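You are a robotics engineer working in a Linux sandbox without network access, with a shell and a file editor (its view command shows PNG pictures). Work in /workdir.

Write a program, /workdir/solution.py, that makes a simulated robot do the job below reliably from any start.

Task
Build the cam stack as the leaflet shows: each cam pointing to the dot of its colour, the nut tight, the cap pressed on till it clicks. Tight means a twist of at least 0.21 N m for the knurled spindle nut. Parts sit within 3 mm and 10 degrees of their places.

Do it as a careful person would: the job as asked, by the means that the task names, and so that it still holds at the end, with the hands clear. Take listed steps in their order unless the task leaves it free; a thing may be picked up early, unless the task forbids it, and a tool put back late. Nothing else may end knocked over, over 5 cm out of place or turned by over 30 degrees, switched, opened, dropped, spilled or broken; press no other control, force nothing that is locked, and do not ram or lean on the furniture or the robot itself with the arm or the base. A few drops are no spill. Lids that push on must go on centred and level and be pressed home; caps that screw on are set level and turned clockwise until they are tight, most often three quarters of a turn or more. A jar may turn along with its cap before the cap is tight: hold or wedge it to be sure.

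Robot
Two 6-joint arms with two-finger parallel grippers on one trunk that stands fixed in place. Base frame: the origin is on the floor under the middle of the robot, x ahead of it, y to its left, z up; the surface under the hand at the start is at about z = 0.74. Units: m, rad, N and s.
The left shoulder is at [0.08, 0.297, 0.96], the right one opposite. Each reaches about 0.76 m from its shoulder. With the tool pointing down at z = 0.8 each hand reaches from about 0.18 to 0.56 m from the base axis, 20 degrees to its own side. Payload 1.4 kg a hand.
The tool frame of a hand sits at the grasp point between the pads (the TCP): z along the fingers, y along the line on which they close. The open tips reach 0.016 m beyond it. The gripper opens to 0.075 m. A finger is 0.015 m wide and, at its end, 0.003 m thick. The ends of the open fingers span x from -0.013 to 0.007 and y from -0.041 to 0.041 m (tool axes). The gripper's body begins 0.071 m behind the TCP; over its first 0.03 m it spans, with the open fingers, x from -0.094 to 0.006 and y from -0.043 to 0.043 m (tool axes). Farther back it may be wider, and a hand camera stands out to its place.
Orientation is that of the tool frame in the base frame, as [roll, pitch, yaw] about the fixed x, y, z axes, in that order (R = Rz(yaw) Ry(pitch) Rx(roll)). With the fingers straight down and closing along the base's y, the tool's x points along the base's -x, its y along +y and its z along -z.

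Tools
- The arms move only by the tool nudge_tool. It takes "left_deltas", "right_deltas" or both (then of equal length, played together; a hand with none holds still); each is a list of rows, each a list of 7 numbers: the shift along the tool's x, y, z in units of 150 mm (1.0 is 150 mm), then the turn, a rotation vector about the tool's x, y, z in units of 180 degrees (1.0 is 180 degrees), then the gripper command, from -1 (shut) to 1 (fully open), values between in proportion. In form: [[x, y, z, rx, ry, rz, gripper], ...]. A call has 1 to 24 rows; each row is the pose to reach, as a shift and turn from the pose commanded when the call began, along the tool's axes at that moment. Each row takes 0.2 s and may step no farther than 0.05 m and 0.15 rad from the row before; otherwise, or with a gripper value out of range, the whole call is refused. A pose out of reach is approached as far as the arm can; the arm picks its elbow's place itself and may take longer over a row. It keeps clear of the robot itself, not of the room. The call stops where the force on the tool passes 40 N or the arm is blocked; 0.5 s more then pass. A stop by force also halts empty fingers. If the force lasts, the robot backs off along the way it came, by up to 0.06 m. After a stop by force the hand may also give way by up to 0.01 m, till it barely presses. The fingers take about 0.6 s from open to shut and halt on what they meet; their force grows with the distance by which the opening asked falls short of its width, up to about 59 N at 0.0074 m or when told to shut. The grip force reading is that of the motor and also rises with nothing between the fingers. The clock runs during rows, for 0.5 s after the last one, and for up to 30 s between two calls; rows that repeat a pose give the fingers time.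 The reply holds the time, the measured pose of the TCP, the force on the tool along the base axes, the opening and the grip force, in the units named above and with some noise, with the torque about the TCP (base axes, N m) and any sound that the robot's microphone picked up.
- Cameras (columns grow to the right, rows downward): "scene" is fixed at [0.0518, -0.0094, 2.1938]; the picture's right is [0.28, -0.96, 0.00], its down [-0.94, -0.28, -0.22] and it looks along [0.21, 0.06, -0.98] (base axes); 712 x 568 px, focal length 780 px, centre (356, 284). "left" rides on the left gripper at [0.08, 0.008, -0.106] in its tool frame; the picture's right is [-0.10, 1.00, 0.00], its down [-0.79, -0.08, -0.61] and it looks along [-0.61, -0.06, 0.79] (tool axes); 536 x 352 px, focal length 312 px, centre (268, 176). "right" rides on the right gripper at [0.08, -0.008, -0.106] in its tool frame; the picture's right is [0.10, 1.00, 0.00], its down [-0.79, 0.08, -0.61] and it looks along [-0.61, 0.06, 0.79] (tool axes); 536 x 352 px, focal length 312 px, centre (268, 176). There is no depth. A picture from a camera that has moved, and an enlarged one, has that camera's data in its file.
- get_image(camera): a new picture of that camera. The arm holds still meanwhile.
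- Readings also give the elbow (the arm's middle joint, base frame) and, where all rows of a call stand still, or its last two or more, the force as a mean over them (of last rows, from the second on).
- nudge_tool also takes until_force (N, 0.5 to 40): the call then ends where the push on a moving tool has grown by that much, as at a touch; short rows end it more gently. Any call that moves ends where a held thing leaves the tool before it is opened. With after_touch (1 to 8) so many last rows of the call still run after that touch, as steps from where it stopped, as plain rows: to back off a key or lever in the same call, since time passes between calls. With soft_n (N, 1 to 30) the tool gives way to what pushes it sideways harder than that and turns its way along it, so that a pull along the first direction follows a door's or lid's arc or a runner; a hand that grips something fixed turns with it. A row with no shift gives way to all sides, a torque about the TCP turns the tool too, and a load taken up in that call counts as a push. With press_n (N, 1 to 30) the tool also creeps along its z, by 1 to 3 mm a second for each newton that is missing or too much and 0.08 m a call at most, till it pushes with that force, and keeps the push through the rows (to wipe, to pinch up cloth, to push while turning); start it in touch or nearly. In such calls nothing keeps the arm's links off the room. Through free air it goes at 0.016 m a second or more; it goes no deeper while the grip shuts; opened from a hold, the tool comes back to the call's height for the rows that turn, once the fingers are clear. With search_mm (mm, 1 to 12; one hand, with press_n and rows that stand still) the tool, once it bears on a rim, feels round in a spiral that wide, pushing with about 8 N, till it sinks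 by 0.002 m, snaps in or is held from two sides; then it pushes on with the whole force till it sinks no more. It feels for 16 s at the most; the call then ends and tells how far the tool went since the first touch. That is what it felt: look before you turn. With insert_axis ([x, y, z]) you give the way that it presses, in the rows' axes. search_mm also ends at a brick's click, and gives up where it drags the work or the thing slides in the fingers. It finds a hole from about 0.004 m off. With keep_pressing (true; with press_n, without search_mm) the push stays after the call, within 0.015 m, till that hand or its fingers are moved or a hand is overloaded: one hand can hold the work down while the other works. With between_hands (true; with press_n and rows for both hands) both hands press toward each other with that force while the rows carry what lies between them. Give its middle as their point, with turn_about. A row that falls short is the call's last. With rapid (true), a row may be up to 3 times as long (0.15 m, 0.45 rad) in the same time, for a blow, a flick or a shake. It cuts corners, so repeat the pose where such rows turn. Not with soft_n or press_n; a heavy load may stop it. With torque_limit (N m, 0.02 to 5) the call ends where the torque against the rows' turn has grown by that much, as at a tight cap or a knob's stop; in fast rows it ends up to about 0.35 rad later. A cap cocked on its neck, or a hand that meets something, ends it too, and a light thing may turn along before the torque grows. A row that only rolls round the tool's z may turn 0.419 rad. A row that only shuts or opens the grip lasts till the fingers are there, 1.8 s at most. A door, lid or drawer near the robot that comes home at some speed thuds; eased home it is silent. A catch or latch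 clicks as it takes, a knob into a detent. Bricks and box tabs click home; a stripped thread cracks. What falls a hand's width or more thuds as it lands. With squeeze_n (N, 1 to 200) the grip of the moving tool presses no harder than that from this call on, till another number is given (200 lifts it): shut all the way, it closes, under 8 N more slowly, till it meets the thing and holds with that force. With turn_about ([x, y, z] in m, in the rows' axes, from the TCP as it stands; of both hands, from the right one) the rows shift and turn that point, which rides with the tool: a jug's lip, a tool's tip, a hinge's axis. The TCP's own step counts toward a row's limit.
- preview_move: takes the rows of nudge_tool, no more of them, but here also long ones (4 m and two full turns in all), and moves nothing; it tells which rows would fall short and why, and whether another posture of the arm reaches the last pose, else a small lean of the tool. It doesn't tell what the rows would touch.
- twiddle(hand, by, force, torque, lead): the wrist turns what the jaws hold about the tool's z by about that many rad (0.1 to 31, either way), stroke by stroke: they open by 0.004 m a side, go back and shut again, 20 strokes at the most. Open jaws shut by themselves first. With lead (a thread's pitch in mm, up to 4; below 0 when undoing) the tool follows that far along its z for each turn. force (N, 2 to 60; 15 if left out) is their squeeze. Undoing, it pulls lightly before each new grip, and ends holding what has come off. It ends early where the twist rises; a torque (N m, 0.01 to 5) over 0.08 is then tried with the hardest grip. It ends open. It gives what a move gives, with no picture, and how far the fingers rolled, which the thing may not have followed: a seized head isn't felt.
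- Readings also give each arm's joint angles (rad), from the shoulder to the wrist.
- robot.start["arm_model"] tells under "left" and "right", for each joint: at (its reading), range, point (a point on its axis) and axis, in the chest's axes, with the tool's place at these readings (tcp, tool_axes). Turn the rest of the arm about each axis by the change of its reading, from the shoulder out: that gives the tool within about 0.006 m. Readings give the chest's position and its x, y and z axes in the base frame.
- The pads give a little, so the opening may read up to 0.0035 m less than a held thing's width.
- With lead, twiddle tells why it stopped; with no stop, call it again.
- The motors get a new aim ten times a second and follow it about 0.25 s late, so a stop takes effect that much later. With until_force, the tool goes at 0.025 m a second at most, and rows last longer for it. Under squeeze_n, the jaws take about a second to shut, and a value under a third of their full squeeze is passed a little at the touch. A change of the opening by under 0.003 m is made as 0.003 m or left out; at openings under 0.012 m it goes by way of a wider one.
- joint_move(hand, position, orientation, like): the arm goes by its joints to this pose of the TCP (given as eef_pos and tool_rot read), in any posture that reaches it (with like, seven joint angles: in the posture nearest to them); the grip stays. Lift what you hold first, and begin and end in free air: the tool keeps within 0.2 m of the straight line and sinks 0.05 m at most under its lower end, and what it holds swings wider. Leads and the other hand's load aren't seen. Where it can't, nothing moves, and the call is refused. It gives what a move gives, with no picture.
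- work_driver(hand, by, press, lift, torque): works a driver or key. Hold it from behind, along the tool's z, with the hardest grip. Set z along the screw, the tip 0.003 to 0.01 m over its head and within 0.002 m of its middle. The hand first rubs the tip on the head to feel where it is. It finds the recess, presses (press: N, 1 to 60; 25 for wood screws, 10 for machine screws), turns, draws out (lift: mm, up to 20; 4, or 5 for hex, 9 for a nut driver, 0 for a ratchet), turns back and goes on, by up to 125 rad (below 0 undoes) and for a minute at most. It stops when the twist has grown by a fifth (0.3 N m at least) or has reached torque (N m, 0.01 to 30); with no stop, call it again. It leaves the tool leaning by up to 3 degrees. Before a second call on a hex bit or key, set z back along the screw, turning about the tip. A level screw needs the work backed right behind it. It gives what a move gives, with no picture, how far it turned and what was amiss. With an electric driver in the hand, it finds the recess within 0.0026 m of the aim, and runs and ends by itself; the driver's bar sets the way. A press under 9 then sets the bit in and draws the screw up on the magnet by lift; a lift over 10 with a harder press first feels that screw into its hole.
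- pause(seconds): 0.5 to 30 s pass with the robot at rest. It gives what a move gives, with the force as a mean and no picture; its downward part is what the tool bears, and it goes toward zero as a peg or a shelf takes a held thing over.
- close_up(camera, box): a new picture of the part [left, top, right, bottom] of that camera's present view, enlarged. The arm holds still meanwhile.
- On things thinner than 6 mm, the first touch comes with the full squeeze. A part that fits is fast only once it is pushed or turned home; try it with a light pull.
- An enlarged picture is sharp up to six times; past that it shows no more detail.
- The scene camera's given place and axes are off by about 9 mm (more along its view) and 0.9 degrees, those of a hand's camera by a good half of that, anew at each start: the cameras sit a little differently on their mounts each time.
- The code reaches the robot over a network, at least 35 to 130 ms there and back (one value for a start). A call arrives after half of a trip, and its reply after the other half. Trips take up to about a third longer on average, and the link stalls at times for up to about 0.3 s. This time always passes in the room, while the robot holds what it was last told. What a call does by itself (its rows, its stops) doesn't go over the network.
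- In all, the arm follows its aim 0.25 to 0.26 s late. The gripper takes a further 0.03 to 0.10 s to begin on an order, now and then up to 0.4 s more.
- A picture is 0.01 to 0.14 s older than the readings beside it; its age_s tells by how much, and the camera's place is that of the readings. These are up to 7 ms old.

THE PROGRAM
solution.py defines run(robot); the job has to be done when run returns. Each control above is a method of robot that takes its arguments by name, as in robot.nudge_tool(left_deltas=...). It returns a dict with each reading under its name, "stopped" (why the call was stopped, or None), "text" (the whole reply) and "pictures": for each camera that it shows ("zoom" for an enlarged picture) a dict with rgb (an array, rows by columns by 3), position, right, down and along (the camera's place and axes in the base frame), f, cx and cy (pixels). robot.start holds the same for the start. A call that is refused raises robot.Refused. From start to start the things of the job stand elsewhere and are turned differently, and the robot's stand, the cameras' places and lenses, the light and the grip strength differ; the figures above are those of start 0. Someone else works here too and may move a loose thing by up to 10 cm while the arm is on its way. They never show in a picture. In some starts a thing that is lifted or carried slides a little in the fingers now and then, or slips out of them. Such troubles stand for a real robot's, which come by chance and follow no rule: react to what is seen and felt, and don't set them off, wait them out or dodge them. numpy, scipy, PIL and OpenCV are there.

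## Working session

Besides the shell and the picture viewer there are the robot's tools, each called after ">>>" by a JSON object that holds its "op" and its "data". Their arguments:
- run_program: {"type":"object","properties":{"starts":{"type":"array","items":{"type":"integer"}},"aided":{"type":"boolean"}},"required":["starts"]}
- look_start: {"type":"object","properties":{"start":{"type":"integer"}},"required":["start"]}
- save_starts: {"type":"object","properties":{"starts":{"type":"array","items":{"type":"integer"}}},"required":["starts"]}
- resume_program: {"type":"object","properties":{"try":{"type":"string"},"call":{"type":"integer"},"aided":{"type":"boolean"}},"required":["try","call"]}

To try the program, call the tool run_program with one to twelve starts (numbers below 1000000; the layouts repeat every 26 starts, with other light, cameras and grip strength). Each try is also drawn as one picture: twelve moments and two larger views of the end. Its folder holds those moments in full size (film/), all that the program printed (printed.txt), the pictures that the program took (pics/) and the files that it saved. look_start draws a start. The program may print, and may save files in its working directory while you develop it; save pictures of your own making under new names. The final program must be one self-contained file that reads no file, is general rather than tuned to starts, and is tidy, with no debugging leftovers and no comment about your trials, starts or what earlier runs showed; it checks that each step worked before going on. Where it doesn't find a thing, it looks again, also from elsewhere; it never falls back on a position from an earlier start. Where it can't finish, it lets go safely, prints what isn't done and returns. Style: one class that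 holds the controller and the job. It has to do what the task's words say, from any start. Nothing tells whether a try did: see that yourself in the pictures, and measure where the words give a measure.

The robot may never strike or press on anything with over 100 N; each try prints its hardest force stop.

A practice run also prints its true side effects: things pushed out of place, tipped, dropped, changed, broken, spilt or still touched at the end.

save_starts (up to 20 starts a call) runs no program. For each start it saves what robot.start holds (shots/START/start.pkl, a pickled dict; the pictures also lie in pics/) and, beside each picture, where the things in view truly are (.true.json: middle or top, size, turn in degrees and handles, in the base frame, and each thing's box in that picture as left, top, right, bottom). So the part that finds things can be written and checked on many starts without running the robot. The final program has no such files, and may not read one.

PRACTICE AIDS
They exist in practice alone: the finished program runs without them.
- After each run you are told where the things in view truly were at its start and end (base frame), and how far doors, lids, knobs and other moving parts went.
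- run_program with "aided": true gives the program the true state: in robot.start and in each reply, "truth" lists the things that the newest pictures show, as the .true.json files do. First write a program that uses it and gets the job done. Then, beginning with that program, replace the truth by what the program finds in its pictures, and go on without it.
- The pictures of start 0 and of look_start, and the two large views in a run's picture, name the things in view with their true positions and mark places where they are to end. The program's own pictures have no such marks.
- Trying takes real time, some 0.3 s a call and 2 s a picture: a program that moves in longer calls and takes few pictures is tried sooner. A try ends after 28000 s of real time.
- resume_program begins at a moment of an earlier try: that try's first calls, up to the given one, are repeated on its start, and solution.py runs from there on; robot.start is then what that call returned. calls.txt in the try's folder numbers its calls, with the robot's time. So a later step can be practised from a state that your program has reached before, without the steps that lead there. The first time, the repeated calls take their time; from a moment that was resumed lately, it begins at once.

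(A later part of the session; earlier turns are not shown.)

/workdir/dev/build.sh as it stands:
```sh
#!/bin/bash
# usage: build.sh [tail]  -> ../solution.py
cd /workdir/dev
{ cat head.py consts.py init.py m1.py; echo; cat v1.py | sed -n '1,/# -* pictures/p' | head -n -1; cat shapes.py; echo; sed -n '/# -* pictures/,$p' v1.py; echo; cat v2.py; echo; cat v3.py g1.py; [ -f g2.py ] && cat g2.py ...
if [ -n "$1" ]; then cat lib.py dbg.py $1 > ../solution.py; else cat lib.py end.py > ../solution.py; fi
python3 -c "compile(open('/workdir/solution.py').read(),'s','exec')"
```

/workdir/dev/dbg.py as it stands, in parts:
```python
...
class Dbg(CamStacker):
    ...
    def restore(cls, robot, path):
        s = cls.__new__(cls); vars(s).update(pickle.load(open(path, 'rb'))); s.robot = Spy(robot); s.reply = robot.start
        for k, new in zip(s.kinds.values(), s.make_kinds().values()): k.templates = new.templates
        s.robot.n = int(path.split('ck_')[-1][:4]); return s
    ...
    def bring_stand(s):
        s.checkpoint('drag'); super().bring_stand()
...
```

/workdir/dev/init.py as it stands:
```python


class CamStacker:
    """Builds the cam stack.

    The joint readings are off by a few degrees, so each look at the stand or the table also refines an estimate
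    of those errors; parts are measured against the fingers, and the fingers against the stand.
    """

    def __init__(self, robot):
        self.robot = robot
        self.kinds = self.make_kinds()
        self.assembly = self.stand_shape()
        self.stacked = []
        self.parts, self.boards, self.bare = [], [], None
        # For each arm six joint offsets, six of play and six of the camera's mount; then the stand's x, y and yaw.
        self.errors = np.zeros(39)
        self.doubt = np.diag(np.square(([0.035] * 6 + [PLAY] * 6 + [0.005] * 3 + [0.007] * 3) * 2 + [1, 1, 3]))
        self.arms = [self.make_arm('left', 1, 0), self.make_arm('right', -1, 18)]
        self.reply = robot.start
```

>>> {"op": "run_program", "data": {"starts": [6], "aided": true}}

```text
start 6: the program ran to its end; ended at 113 s after 63 calls; force stops 1, the hardest at 40 N; side effects: cams base is still touched; picture: runs/015_start6/film.png
truly, at the start (base frame, m): spindle stand middle [0.522, -0.103, 0.826], turned 68.0 degrees; red cam middle [0.553, 0.272, 0.762], turned 72.0 degrees; brass spacer ring middle [0.457, -0.216, 0.762], turned -137.0 degrees; white cam middle [0.486, 0.198, 0.762], turned 138.0 degrees; brass spacer ring middle [0.374, -0.286, 0.744], turned -106.0 degrees; green cam middle [0.414, 0.179, 0.762], turned -120.0 degrees; brass spacer ring middle [0.402, -0.469, 0.744], turned 73.0 degrees; yellow cam middle [0.561, 0.182, 0.762], turned 21.0 degrees; brass spacer ring middle [0.627, -0.244, 0.744], turned 94.0 degrees; blue cam middle [0.551, 0.356, 0.762], turned 47.0 degrees; brass spacer ring middle [0.427, -0.421, 0.762], turned -36.0 degrees; orange cam middle [0.373, 0.313, 0.744], turned 59.0 degrees; bronze bearing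 sleeve middle [0.452, -0.367, 0.765], turned 9.0 degrees; knurled spindle nut middle [0.55, -0.351, 0.765], turned -90.0 degrees; black spindle cap middle [0.518, -0.434, 0.769], turned -146.0 degrees; black parts board middle [0.51, -0.32, 0.749], turned -90.0 degrees
truly, at the end (base frame, m): spindle stand middle [0.371, -0.001, 0.826], turned 68.0 degrees; red cam middle [0.553, 0.272, 0.762], turned 72.0 degrees; brass spacer ring middle [0.457, -0.216, 0.762], turned -137.0 degrees; white cam middle [0.486, 0.198, 0.762], turned 138.0 degrees; brass spacer ring middle [0.374, -0.286, 0.744], turned -106.0 degrees; green cam middle [0.414, 0.179, 0.762], turned -120.0 degrees; brass spacer ring middle [0.402, -0.469, 0.744], turned 73.0 degrees; yellow cam middle [0.561, 0.182, 0.762], turned 21.0 degrees; brass spacer ring middle [0.627, -0.244, 0.744], turned 94.0 degrees; blue cam middle [0.551, 0.356, 0.762], turned 47.0 degrees; brass spacer ring middle [0.427, -0.421, 0.762], turned -36.0 degrees; orange cam middle [0.373, 0.313, 0.744], turned 59.0 degrees; bronze bearing sleeve middle [0.452, -0.367, 0.765], turned 9.0 degrees; knurled spindle nut middle [0.55, -0.351, 0.765], turned -90.0 degrees; black spindle cap middle [0.518, -0.434, 0.769], turned -146.0 degrees; black parts board middle [0.505, 0.263, 0.749], turned -87.0 degrees
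d
    s.checkpoint('drag'); super().bring_stand()
                          ~~~~~~~~~~~~~~~~~~~^^
  File "solution.py", line 1422, in bring_stand
    self.check_stand(arm)
    ~~~~~~~~~~~~~~~~^^^^^
  File "solution.py", line 1412, in check_stand
    if not (self.face(arm, self.stand[:3, 3] + 0.03 * UP, 0.27) and self.see_stand(arm) or self.study_stand(arm, self.scan(arm))):
            ~~~~~~~~~^^^^^^^^^^^^^^^^^^^^^^^^^^^^^^^^^^^^^^^^^^
  File "solution.py", line 1159, in face
    self.travel(arm, joints)
    ~~~~~~~~~~~^^^^^^^^^^^^^
  File "solution.py", line 1130, in travel
    raise Trouble('the %s arm was stopped on its way' % arm.name)
RuntimeError: the right arm was stopped on its way

stacked 0 real 106
```

```bash
cd /workdir/runs/015_start6; tail -8 log.txt; ls *.pkl
```

```text
  50    learn right stand 0.76/0.91 [0.1 -0.6 0.9|0.0 -0.1 -0.0] 
  50  tow right [ 517.4 -119.7] [360.  -4.]
  52    learn right stand 0.69/0.94 [-4.2 2.4 0.2|0.4 -0.4 0.4] 
  59  towed [367.4  -7.7]
  60   ASTRAY 20 [ 25.8   3.6  36.  -34.1  61.9  98.2] time: 103.5 | left_eef_pos: [0.2267, 0.4348, 0.9903] | left_tool_rot: [-3.118, -0.058, 3.122] | left_wrist_force: [2.7, 0.9, 0.3] | left_moment: [-0.01, -0.07, -0.02] | left_gripper_width: 0.075 | left_grasp_force: 0.0 | left_joint angles: [-0.559, -0.03, 0.0, 1.827, 1.405, 1.583, -0.576] | left_elbow: [0.0699, 0.306, 1.224] | right_eef_pos: [0.3067, 0.0329, 0.7937] | right_tool_rot: [3.087, 1.049, 2.697] | right_wrist
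  61    learn right stand 0.55/0.87 [0.2 -1.4 2.2|-0.1 -0.7 -4.0] 
  STOPPED 63 stopped in row 14 (right hand): the force on the tool passed its limit at 40 N (the readings are from after the stop); the commanded pose is now the measured one
  63   ASTRAY 20 [  1.8 -12.5  40.5 -46.8   5.9  20.5] time: 112.7 | left_eef_pos: [0.2269, 0.4347, 0.9903] | left_tool_rot: [-3.118, -0.056, 3.121] | left_wrist_force: [0.8, -0.8, 0.1] | left_moment: [0.05, -0.01, -0.02] | left_gripper_width: 0.075 | left_grasp_force: 0.1 | left_joint angles: [-0.559, -0.031, 0.0, 1.827, 1.405, 1.581, -0.578] | left_elbow: [0.0699, 0.306, 1.224] | right_eef_pos: [0.3436, 0.0034, 0.8364] | right_tool_rot: [3.093, 0.353, -2.686] | right_wri
ck_0048_drag.pkl
state.pkl
```

```bash
cd /workdir/dev; sed -i "s/s.reply\['text'\]\[:400\].replace('\\\\n', ' | ')/[l for l in s.reply['text'].split('\\\\n') if not l.startswith(('left_', 'right_', 'chest'))]/" dbg.py; grep ASTRAY dbg.py; cat > s3.py <<'EOF'
def run(robot):
    J = Dbg.restore(robot, '/workdir/runs/015_start6/ck_0048_drag.pkl')
    d = J.drive
    def drive(arm, aims, **o):
        ok = d(arm, aims, **o)
        if np.abs(arm.joints - aims[-1]).max() > 0.12:
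            np.set_printoptions(precision=2); print(np.array(aims)[:8], arm.joints); raise SystemExit
        return ok
    J.drive = drive
    try: J.bring_stand()
    except SystemExit: pass
EOF
./build.sh s3.py
```

```text
        if np.abs(arm.joints - aims[-1]).max() > 0.12: s.say('  ASTRAY', len(aims), (arm.joints - aims[-1]) / DEG, [l for l in s.reply['text'].split('\n') if not l.startswith(('left_', 'right_', 'chest'))])
```

>>> {"op": "resume_program", "data": {"try": "015_start6", "call": 48, "aided": true}}

```text
start 6: the program crashed; ended at 62 s after 0 calls; force stops 0; side effects: none; picture: runs/016_start6/film.png
truly, at the start (base frame, m): spindle stand middle [0.522, -0.103, 0.826], turned 68.0 degrees; red cam middle [0.553, 0.272, 0.762], turned 72.0 degrees; brass spacer ring middle [0.457, -0.216, 0.762], turned -137.0 degrees; white cam middle [0.486, 0.198, 0.762], turned 138.0 degrees; brass spacer ring middle [0.374, -0.286, 0.744], turned -106.0 degrees; green cam middle [0.414, 0.179, 0.762], turned -120.0 degrees; brass spacer ring middle [0.402, -0.469, 0.744], turned 73.0 degrees; yellow cam middle [0.561, 0.182, 0.762], turned 21.0 degrees; brass spacer ring middle [0.627, -0.244, 0.744], turned 94.0 degrees; blue cam middle [0.551, 0.356, 0.762], turned 47.0 degrees; brass spacer ring middle [0.427, -0.421, 0.762], turned -36.0 degrees; orange cam middle [0.373, 0.313, 0.744], turned 59.0 degrees; bronze bearing sleeve middle [0.452, -0.367, 0.765], turned 9.0 degrees; knurled spindle nut middle [0.55, -0.351, 0.765], turned -90.0 degrees; black spindle cap middle [0.518, -0.434, 0.769], turned -146.0 degrees; black parts board middle [0.51, -0.32, 0.749], turned -90.0 degrees
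truly, at the end (base frame, m): spindle stand middle [0.522, -0.103, 0.826], turned 68.0 degrees; red cam middle [0.553, 0.272, 0.762], turned 72.0 degrees; brass spacer ring middle [0.457, -0.216, 0.762], turned -137.0 degrees; white cam middle [0.486, 0.198, 0.762], turned 138.0 degrees; brass spacer ring middle [0.374, -0.286, 0.744], turned -106.0 degrees; green cam middle [0.414, 0.179, 0.762], turned -120.0 degrees; brass spacer ring middle [0.402, -0.469, 0.744], turned 73.0 degrees; yellow cam middle [0.561, 0.182, 0.762], turned 21.0 degrees; brass spacer ring middle [0.627, -0.244, 0.744], turned 94.0 degrees; blue cam middle [0.551, 0.356, 0.762], turned 47.0 degrees; brass spacer ring middle [0.427, -0.421, 0.762], turned -36.0 degrees; orange cam middle [0.373, 0.313, 0.744], turned 59.0 degrees; bronze bearing sleeve middle [0.452, -0.367, 0.765], turned 9.0 degrees; knurled spindle nut middle [0.55, -0.351, 0.765], turned -90.0 degrees; black spindle cap middle [0.518, -0.434, 0.769], turned -146.0 degrees; black parts board middle [0.51, -0.32, 0.749], turned -90.0 degrees
Traceback (most recent call last):
  File "solution.py", line 1785, in run
    try: J.bring_stand()
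         ~~~~~~~~~~~~~^^
  File "solution.py", line 1727, in bring_stand
    s.checkpoint('drag'); super().bring_stand()
    ~~~~~~~~~~~~^^^^^^^^
  File "solution.py", line 1717, in checkpoint
    pickle.dump(state, open('ck_%04d_%s.pkl' % (s.robot.n, tag), 'wb'))
    ~~~~~~~~~~~^^^^^^^^^^^^^^^^^^^^^^^^^^^^^^^^^^^^^^^^^^^^^^^^^^^^^^^^
AttributeError: Can't get local object 'run.<locals>.drive'
```

```bash
cd /workdir/runs/; tail -3 016*/log.txt
```

```text
(no output)
```

```bash
cd /workdir/dev; ls; cat build.sh; wc -l *.py; cat head.py consts.py init.py m1.py
```

```text
a4.py
base0.py
build.sh
c1.py
c2.py
c3.py
c4.py
c5.py
colours.pkl
consts.py
dbg.py
e1.py
e2.py
e3.py
e4.py
e5.py
f1.py
f2.py
f3.py
f4.py
fingers.pkl
g1.py
g2.py
head.py
init.py
job.py
k1.py
k2.py
k3.py
k4.py
k5.py
kin0.py
lib.py
m1.py
mont.py
o1.py
o2.py
o3.py
o4.py
o5.py
o6.py
o7.py
off.py
p1.py
p2.py
p3.py
p4.py
partobs.pkl
s1.py
s2.py
s3.py
shapes.py
shapes_dev.py
standfits.pkl
standfits2.pkl
t0.py
t1.py
top.py
v1.py
v2.py
v3.py
vis.py
#!/bin/bash
# usage: build.sh [tail]  -> ../solution.py
cd /workdir/dev
{ cat head.py consts.py init.py m1.py; echo; cat v1.py | sed -n '1,/# -* pictures/p' | head -n -1; cat shapes.py; echo; sed -n '/# -* pictures/,$p' v1.py; echo; cat v2.py; echo; cat v3.py g1.py; [ -f g2.py ] && cat g2.py;  [ -f job.py ] && cat job.py; } > lib.py
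if [ -n "$1" ]; then cat lib.py dbg.py $1 > ../solution.py; else cat lib.py end.py > ../solution.py; fi
python3 -c "compile(open('/workdir/solution.py').read(),'s','exec')"
     9 a4.py
    80 base0.py
    26 c1.py
    44 c2.py
    12 c3.py
    19 c4.py
    10 c5.py
    63 consts.py
   102 dbg.py
    24 e1.py
    19 e2.py
    18 e3.py
    21 e4.py
    25 e5.py
    12 f1.py
     8 f2.py
    13 f3.py
    31 f4.py
   147 g1.py
   192 g2.py
    90 head.py
    20 init.py
   280 job.py
    12 k1.py
    43 k2.py
     7 k3.py
    12 k4.py
    10 k5.py
    19 kin0.py
  1673 lib.py
   175 m1.py
    11 mont.py
    12 o1.py
    15 o2.py
    17 o3.py
    37 o4.py
    20 o5.py
     7 o6.py
     9 o7.py
    31 off.py
    15 p1.py
    15 p2.py
    19 p3.py
     9 p4.py
    20 s1.py
    10 s2.py
    11 s3.py
    60 shapes.py
    39 shapes_dev.py
    37 t0.py
    22 t1.py
    17 top.py
   180 v1.py
   115 v2.py
   347 v3.py
    15 vis.py
  4306 total
import itertools
from types import SimpleNamespace as Record

import cv2
import numpy as np
from scipy.optimize import linear_sum_assignment
from scipy.spatial.transform import Rotation

MM = 0.001
DEG = np.pi / 180
UP = np.array([0.0, 0.0, 1.0])
DOWN = np.diag([-1.0, 1.0, -1.0])


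def unit(v):
    return v / np.maximum(np.linalg.norm(v, axis=-1, keepdims=True), 1e-12)


def wrap(angle):
    return (angle + np.pi) % (2 * np.pi) - np.pi


def spin(vector):
    return cv2.Rodrigues(np.asarray(vector, float))[0]


def spin_of(matrix):
    return Rotation.from_matrix(matrix).as_rotvec()


def rot_x(a):
    return np.array([[1, 0, 0], [0, np.cos(a), -np.sin(a)], [0, np.sin(a), np.cos(a)]])


def rot_y(a):
    return np.array([[np.cos(a), 0, np.sin(a)], [0, 1, 0], [-np.sin(a), 0, np.cos(a)]])


def rot_z(a):
    return np.array([[np.cos(a), -np.sin(a), 0], [np.sin(a), np.cos(a), 0], [0, 0, 1]])


def frame(position=(0, 0, 0), rotation=np.eye(3)):
    pose = np.eye(4)
    pose[:3, :3], pose[:3, 3] = rotation, position
    return pose


def inverse(pose):
    return frame(-pose[:3, :3].T @ pose[:3, 3], pose[:3, :3].T)


def apply(pose, points):
    return np.asarray(points) @ pose[:3, :3].T + pose[:3, 3]


def moved(pose, step):
    """The pose shifted by step[:3] and turned about its own origin by step[3:], both in outer axes."""
    return frame(pose[:3, 3] + step[:3], spin(step[3:]) @ pose[:3, :3])


def gap(target, pose):
    """The step that moved() needs to bring pose to target."""
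    return np.r_[target[:3, 3] - pose[:3, 3], spin_of(target[:3, :3] @ pose[:3, :3].T)]


def angle_between(a, b):
    return np.arccos(np.clip(unit(a) @ unit(b), -1, 1))


def turn_onto(a, b):
    """The least rotation that turns direction a onto direction b."""
    axis = np.cross(a, b)
    if np.linalg.norm(axis) < 1e-9:
        axis = np.cross(a, [0.6, 0.48, 0.64])
    return spin(unit(axis) * angle_between(a, b))


def aimed(azimuth, tilt, roll=0.0):
    """The tool pointing down, its fingers tilted out toward the azimuth and then rolled to the side."""
    return rot_z(azimuth) @ rot_y(-tilt) @ rot_x(roll) @ DOWN


def raised(pose, height):
    return frame(pose[:3, 3] + height * UP, pose[:3, :3])


def heading(vector):
    return np.arctan2(vector[1], vector[0])


# The arm: links in m, and how far friction holds each joint behind its aim, in rad.
SHOULDER = np.array([0.06, 0.3, 0.96])
TURRET = np.array([0.02, 0.0, 0.0])
UPPER_ARM = np.array([0.0, 0.0, 0.264])
FOREARM = np.array([0.245, 0.0, 0.06])
WRIST = np.array([0.0, 0.0, -0.074])
HAND = np.array([0.044, 0.0, 0.1663])
STRAIGHT_ELBOW = 0.42
DEAD_BAND = np.array([8, 21, 15, 14, 9.5, 12]) * 1e-3
LEAST_STEP = np.array([3, 5, 5, 5, 3, 4]) * 1e-3
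SCATTER = np.array([2, 3, 3, 2.5, 2, 2]) * 1e-3
PLAY = 0.003

# Travel: how far each joint moves the hand, ways to raise it, its resting place, and where it looks (reach, bearing).
LEVERS = np.array([0.45, 0.45, 0.35, 0.25, 0.18, 0.1])
LIFTS = np.array([[0, -back, fold, pitch, 0, 0] for back, fold, pitch in (
    (0, 0, 0), (0.2, 0, 0), (0.45, 0, 0), (0.25, 0, 0.25), (0.5, 0, 0.3), (0.6, 0.3, 0.1), (1.0, 0.4, 0.1), (0.1, -0.25, 0.2))])
REST = np.array([0.24, 0.44, 0.99])
SCAN = ((0.22, 25), (0.34, 20), (0.45, 15), (0.56, 10), (0.58, -20), (0.47, -25), (0.36, -32), (0.25, -35))

# The gripper, in tool axes: a finger's outline as the hand camera sees it, its cross-sections in mm
# (z, back edge, thickness), and the middle of its tip.
OPEN = 0.075
FINGER = np.array([[7.2, 18.5, -39], [7.2, 13.1, -26], [7.2, 7.6, -13], [7.2, 5.3, -1], [7, 2.7, 14.3], [5.7, 2.1, 16.3],
                   [5.7, 0.3, 16.3], [-4.3, 0.3, 16.3], [-13.3, 0.3, 7], [-19.5, 0.3, -1], [-26.1, 0.3, -13],
                   [-33.9, 0.3, -26]]) * MM
FIN = ((15, -5.6, 2.5), (12, -8.5, 3), (9, -11.4, 3.6), (5.5, -14.8, 4.2), (1.5, -18.6, 5), (-3.5, -23.2, 5.8),
       (-9, -28, 7), (-16, -34, 9), (-25, -42, 12.5), (-36, -58, 17), (-48, -92, 21))
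PAD = np.array([0.001, 0.0, 0.0108])
PAD_HALF = 0.0055

# The kit: heights on the stand above its foot, its dots counter-clockwise, and the leaflet's order.
TABLE = 0.74
BOARD = np.array([0.13, 0.1, 0.009])
STAND_RADIUS = 0.0535
DECK, STEP, HEX_TOP, THREAD_TOP, PIN_TOP = 0.0197, 0.0246, 0.1215, 0.132, 0.172
DOTS = ('yellow', 'white', 'orange', 'green', 'blue', 'red')
DOT_PLACES = np.array([[0.0426 * np.cos(k * 60 * DEG), 0.0426 * np.sin(k * 60 * DEG), DECK] for k in range(6)])
ORDER = ('red', 'ring', 'white', 'ring', 'green', 'ring', 'yellow', 'ring', 'blue', 'ring', 'orange', 'nut', 'sleeve', 'cap')

HUES = dict(red=-22 * DEG, orange=2 * DEG, yellow=26 * DEG, green=102 * DEG, blue=180 * DEG)
TABLE_TINT = np.array([0.03, 0.17])

# The map of the table, and how far a first guess of a part's pose is trusted.
CELL = 0.004
GRID = np.dstack(np.mgrid[0.1:0.9:CELL, -0.72:0.72:CELL])
ROUGH_PRIOR = np.diag([0.008 ** -2] * 3 + [0.3 ** -2] * 3)
WAYS = np.array([np.cos(np.arange(12) * 15 * DEG), np.sin(np.arange(12) * 15 * DEG)])
FIT_NOISE = np.array([0.0004] * 3 + [0.003] * 3)

# Grasps: places on the pads for the middle of a part, the play of the open fingers, the length of the last straight
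# move to a part and to the pin, and what it costs to set a part down and pick it up again.
SEATS = np.array([[x, 0, z] for x in np.arange(-5, 6, 2) for z in np.arange(7, 15.1, 0.5)]) * MM
GAPE = 0.012
APPROACH = 0.055
HOVER = 0.014
REGRASP = 4.0
WIGGLE = np.array([[x * MM, y * MM, -z * MM, 0, 0, turn * DEG] for x, y, z, turn in (
    (0, 0, 0, 0), (0, 0, 2, 4), (0, 0, 2, -4), (2, 0, 2, 0), (-2, 0, 2, 0), (0, 2, 2, 0), (0, -2, 2, 0))])

Trouble = RuntimeError



class CamStacker:
    """Builds the cam stack.

    The joint readings are off by a few degrees, so each look at the stand or the table also refines an estimate
    of those errors; parts are measured against the fingers, and the fingers against the stand.
    """

    def __init__(self, robot):
        self.robot = robot
        self.kinds = self.make_kinds()
        self.assembly = self.stand_shape()
        self.stacked = []
        self.parts, self.boards, self.bare = [], [], None
        # For each arm six joint offsets, six of play and six of the camera's mount; then the stand's x, y and yaw.
        self.errors = np.zeros(39)
        self.doubt = np.diag(np.square(([0.035] * 6 + [PLAY] * 6 + [0.005] * 3 + [0.007] * 3) * 2 + [1, 1, 3]))
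        self.arms = [self.make_arm('left', 1, 0), self.make_arm('right', -1, 18)]
        self.reply = robot.start

    # -------------------------------------------------------------- kinematics

    def make_arm(self, name, sign, first):
        start = self.robot.start
        limits = np.delete(start['arm_model'][name]['range'], 2, axis=0)
        limits[2, 0] = STRAIGHT_ELBOW
        arm = Record(name=name, sign=sign, limits=limits, slot=first + np.arange(18), opening=OPEN, held=None,
                     camera=self.make_view(start['pictures'][name], None), cast=np.zeros(2),
                     mount=inverse(self.read_tool(start, name)) @ self.read_camera(start['pictures'][name]))
        self.read(arm, start)
        arm.aim = arm.joints.copy()
        return arm

    @staticmethod
    def read_tool(reply, name):
        return frame(reply[name + '_eef_pos'], Rotation.from_euler('xyz', reply[name + '_tool_rot']).as_matrix())

    @staticmethod
    def read_camera(picture):
        left, _, right = np.linalg.svd(np.c_[picture['right'], picture['down'], picture['along']])
        return frame(picture['position'], left @ right)

    def read(self, arm, reply):
        arm.joints = np.delete(reply[arm.name + '_joint angles'], 2)
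        arm.width = reply[arm.name + '_gripper_width']
        self.sharpen(arm, self.read_tool(reply, arm.name))

    def sharpen(self, arm, tool):
        """Brings the joint readings into line with a finer reading of the tool's pose."""
        weights = np.array([5, 5, 5, 1, 1, 1])
        pose, axes, points = self.chain(arm, arm.joints)
        rates = self.rates(axes, points, pose[:3, 3]) * weights[:, None]
        arm.joints = arm.joints + np.linalg.solve(rates.T @ rates + 0.003 * np.eye(6), rates.T @ (gap(tool, pose) * weights))

    @staticmethod
    def chain(arm, joints):
        """The tool's pose at these joint angles, with the direction of each joint's axis and a point on it."""
        side = arm.sign
        turret = rot_z(-side * joints[0])
        upper = turret @ rot_y(joints[1])
        fore = upper @ rot_y(joints[2] - np.pi / 2)
        wrist = fore @ rot_y(joints[3] - np.pi / 2)
        palm = wrist @ rot_x(side * (joints[4] - np.pi / 2))
        tool = palm @ rot_z(side * joints[5]) @ DOWN
        points = np.cumsum([SHOULDER * [1, side, 1], turret @ TURRET, upper @ UPPER_ARM, fore @ FOREARM, wrist @ WRIST, np.zeros(3)], axis=0)
        axes = np.array([-side * UP, turret[:, 1], turret[:, 1], turret[:, 1], side * wrist[:, 0], side * palm[:, 2]])
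        return frame(points[-1] + tool @ HAND, tool), axes, points

    @staticmethod
    def rates(axes, points, place):
        """How a frame at the place shifts and turns for a turn about each axis."""
        return np.r_[np.cross(axes, place - points).T, axes.T]

    def bias(self, arm):
        return self.errors[arm.slot[:6]] + self.errors[arm.slot[6:12]]

    def tool(self, arm, joints=None):
        """The tool's true pose, as far as the arm's errors are known."""
        return self.chain(arm, (arm.joints if joints is None else joints) + self.bias(arm))[0]

    def lens(self, arm):
        """The camera's true pose in the tool frame."""
        return moved(arm.mount, self.errors[arm.slot[12:]])

    def solve(self, arm, pose, margin=0.04):
        """The joint readings that put the tool at the pose, or None if that is out of reach."""
        side = arm.sign
        centre = pose[:3, 3] - pose[:3, :3] @ HAND - SHOULDER * [1, side, 1]
        heading = np.arctan2(centre[1], centre[0])
        turn = rot_z(-heading) @ pose[:3, :3] @ DOWN
        pitch = np.arctan2(turn[0, 2], turn[2, 2])
        ahead, _, above = rot_z(-heading) @ centre - rot_y(pitch) @ WRIST - TURRET
        upper, fore = UPPER_ARM[2], np.linalg.norm(FOREARM)
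        fold = (ahead ** 2 + above ** 2 - upper ** 2 - fore ** 2) / (2 * upper * fore)
        if abs(fold) > 1:
            return None
        fold = np.arccos(fold)
        shoulder = np.arctan2(ahead, above) - np.arctan2(fore * np.sin(fold), upper + fore * np.cos(fold))
        elbow = fold + np.arctan2(FOREARM[2], FOREARM[0])
        joints = np.array([-side * heading, shoulder, elbow, pitch + np.pi - shoulder - elbow,
                           np.pi / 2 - side * np.arcsin(np.clip(turn[1, 2], -1, 1)), side * np.arctan2(turn[1, 0], turn[1, 1])])
        joints -= self.bias(arm)
        return joints if self.room(arm, joints) > margin else None

    @staticmethod
    def room(arm, joints):
        return min((joints - arm.limits[:, 0]).min(), (arm.limits[:, 1] - joints).min())

    # ------------------------------------------------------------------ motion

    def command(self, control, **arguments):
        reply = getattr(self.robot, control)(**arguments)
        for arm in self.arms:
            self.read(arm, reply)
        return reply

    def drive(self, arm, aims, **options):
        """Sends joint aims to the motors, one to a row. Tells whether they all ran."""
        steps, last = [], arm.aim
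        for aim in aims:
            step = gap(self.chain(arm, aim)[0], self.chain(arm, last)[0])
            count = int(max(np.linalg.norm(step[:3]) / 0.045, np.linalg.norm(step[3:]) / 0.135)) + 1
            steps.extend(np.linspace(last, aim, count + 1)[1:])
            last = aim
        for batch in np.array_split(steps, (len(steps) + 21) // 22):
            back = inverse(self.chain(arm, arm.aim)[0])
            shifts = [back @ self.chain(arm, aim)[0] for aim in batch]
            rows = [[*(s[:3, 3] / 0.15).tolist(), *(spin_of(s[:3, :3]) / np.pi).tolist(), float(2 * arm.opening / OPEN - 1)] for s in shifts]
            self.reply = self.command('nudge_tool', **{arm.name + '_deltas': rows}, **options)
            arm.aim = arm.joints.copy() if self.reply['stopped'] else batch[-1]
            if self.reply['stopped']:
                return False
        return True

    def follow(self, arm, path, pace=0.035, free=True, **options):
        """Goes through the joint positions; each aim leads its joint by what friction holds that joint back."""
        path = np.vstack([arm.joints, path])
        poses = [self.chain(arm, joints)[0] for joints in path]
        steps = np.array([gap(b, a) for a, b in zip(poses, poses[1:])])
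        effort = np.maximum(np.linalg.norm(steps[:, :3], axis=1), np.linalg.norm(steps[:, 3:], axis=1) * 0.27) / pace
        along = np.r_[0, np.cumsum(effort + 1e-9)]
        count = int(along[-1] + 2.5)
        speed = np.minimum(np.minimum(np.arange(count) + 1, count - np.arange(count)) * 0.4 - 0.1, 1)
        held, aims, way = path[0].copy(), [], np.zeros(6)
        for mark in np.cumsum(speed) / speed.sum() * along[-1]:
            joints = np.array([np.interp(mark, along, column) for column in path.T])
            moving = np.abs(joints - held) > np.where((joints - held) * way > 0, 0, 0.4 * LEAST_STEP)
            way[moving], held[moving] = np.sign(joints - held)[moving], joints[moving]
            aims.append(held + way * DEAD_BAND)
        done = self.drive(arm, aims + aims[-1:], **options)
        self.loosen(arm, np.abs(path[-1] - path[0]).max())
        if done and free:
            slid = (arm.joints - path[0]) * way > LEAST_STEP
            arm.aim = arm.aim + 0.5 * slid * (arm.joints + way * DEAD_BAND - arm.aim)
        return done

    def line(self, arm, target, joints=None):
        """Joint positions along the straight way to the target, or None if it leaves the arm's reach."""
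        start = self.tool(arm, joints)
        step = gap(target, start)
        count = int(max(np.linalg.norm(step[:3]) / 0.01, np.linalg.norm(step[3:]) / 0.05)) + 1
        path = [self.solve(arm, moved(start, step * share), 0.0) for share in np.linspace(0, 1, count + 1)[1:]]
        return None if any(joints is None for joints in path) else path

    def glide(self, arm, target, pace=0.02, **options):
        path = self.line(arm, target)
        if path is None:
            raise Trouble('a straight move leaves the reach of the %s arm' % arm.name)
        return self.follow(arm, path, pace, **options)

    def trim(self, arm, target, point, allowed, tries=4):
        """Brings a point on the tool within the allowed errors, moving only those joints that do it most exactly."""
        for _ in range(tries):
            pose, axes, points = self.chain(arm, arm.joints + self.bias(arm))
            error = gap(target @ frame(point), pose @ frame(point)) / allowed
            if np.abs(error).max() < 1:
                return True
            rates = self.rates(axes, points, apply(pose, point)) / allowed[:, None]
            best, least = None, error @ error
            for chosen in itertools.product((0, 1), repeat=6):
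                part = rates * chosen
                step = np.linalg.solve(part.T @ part + np.eye(6), part.T @ error)
                step = np.sign(step) * np.maximum(np.abs(step), LEAST_STEP) * chosen
                cost = np.sum((error - rates @ step) ** 2) + np.sum((part * SCATTER) ** 2)
                if cost < least and self.room(arm, arm.joints + step) > 0.025:
                    best, least = step, cost
            if best is None or not best.any():
                break
            self.follow(arm, [arm.joints + best], 0.01)
        return False

    def set_grip(self, arm, opening, **options):
        arm.opening = min(opening, OPEN)
        self.drive(arm, [arm.aim] * 3, **options)
```

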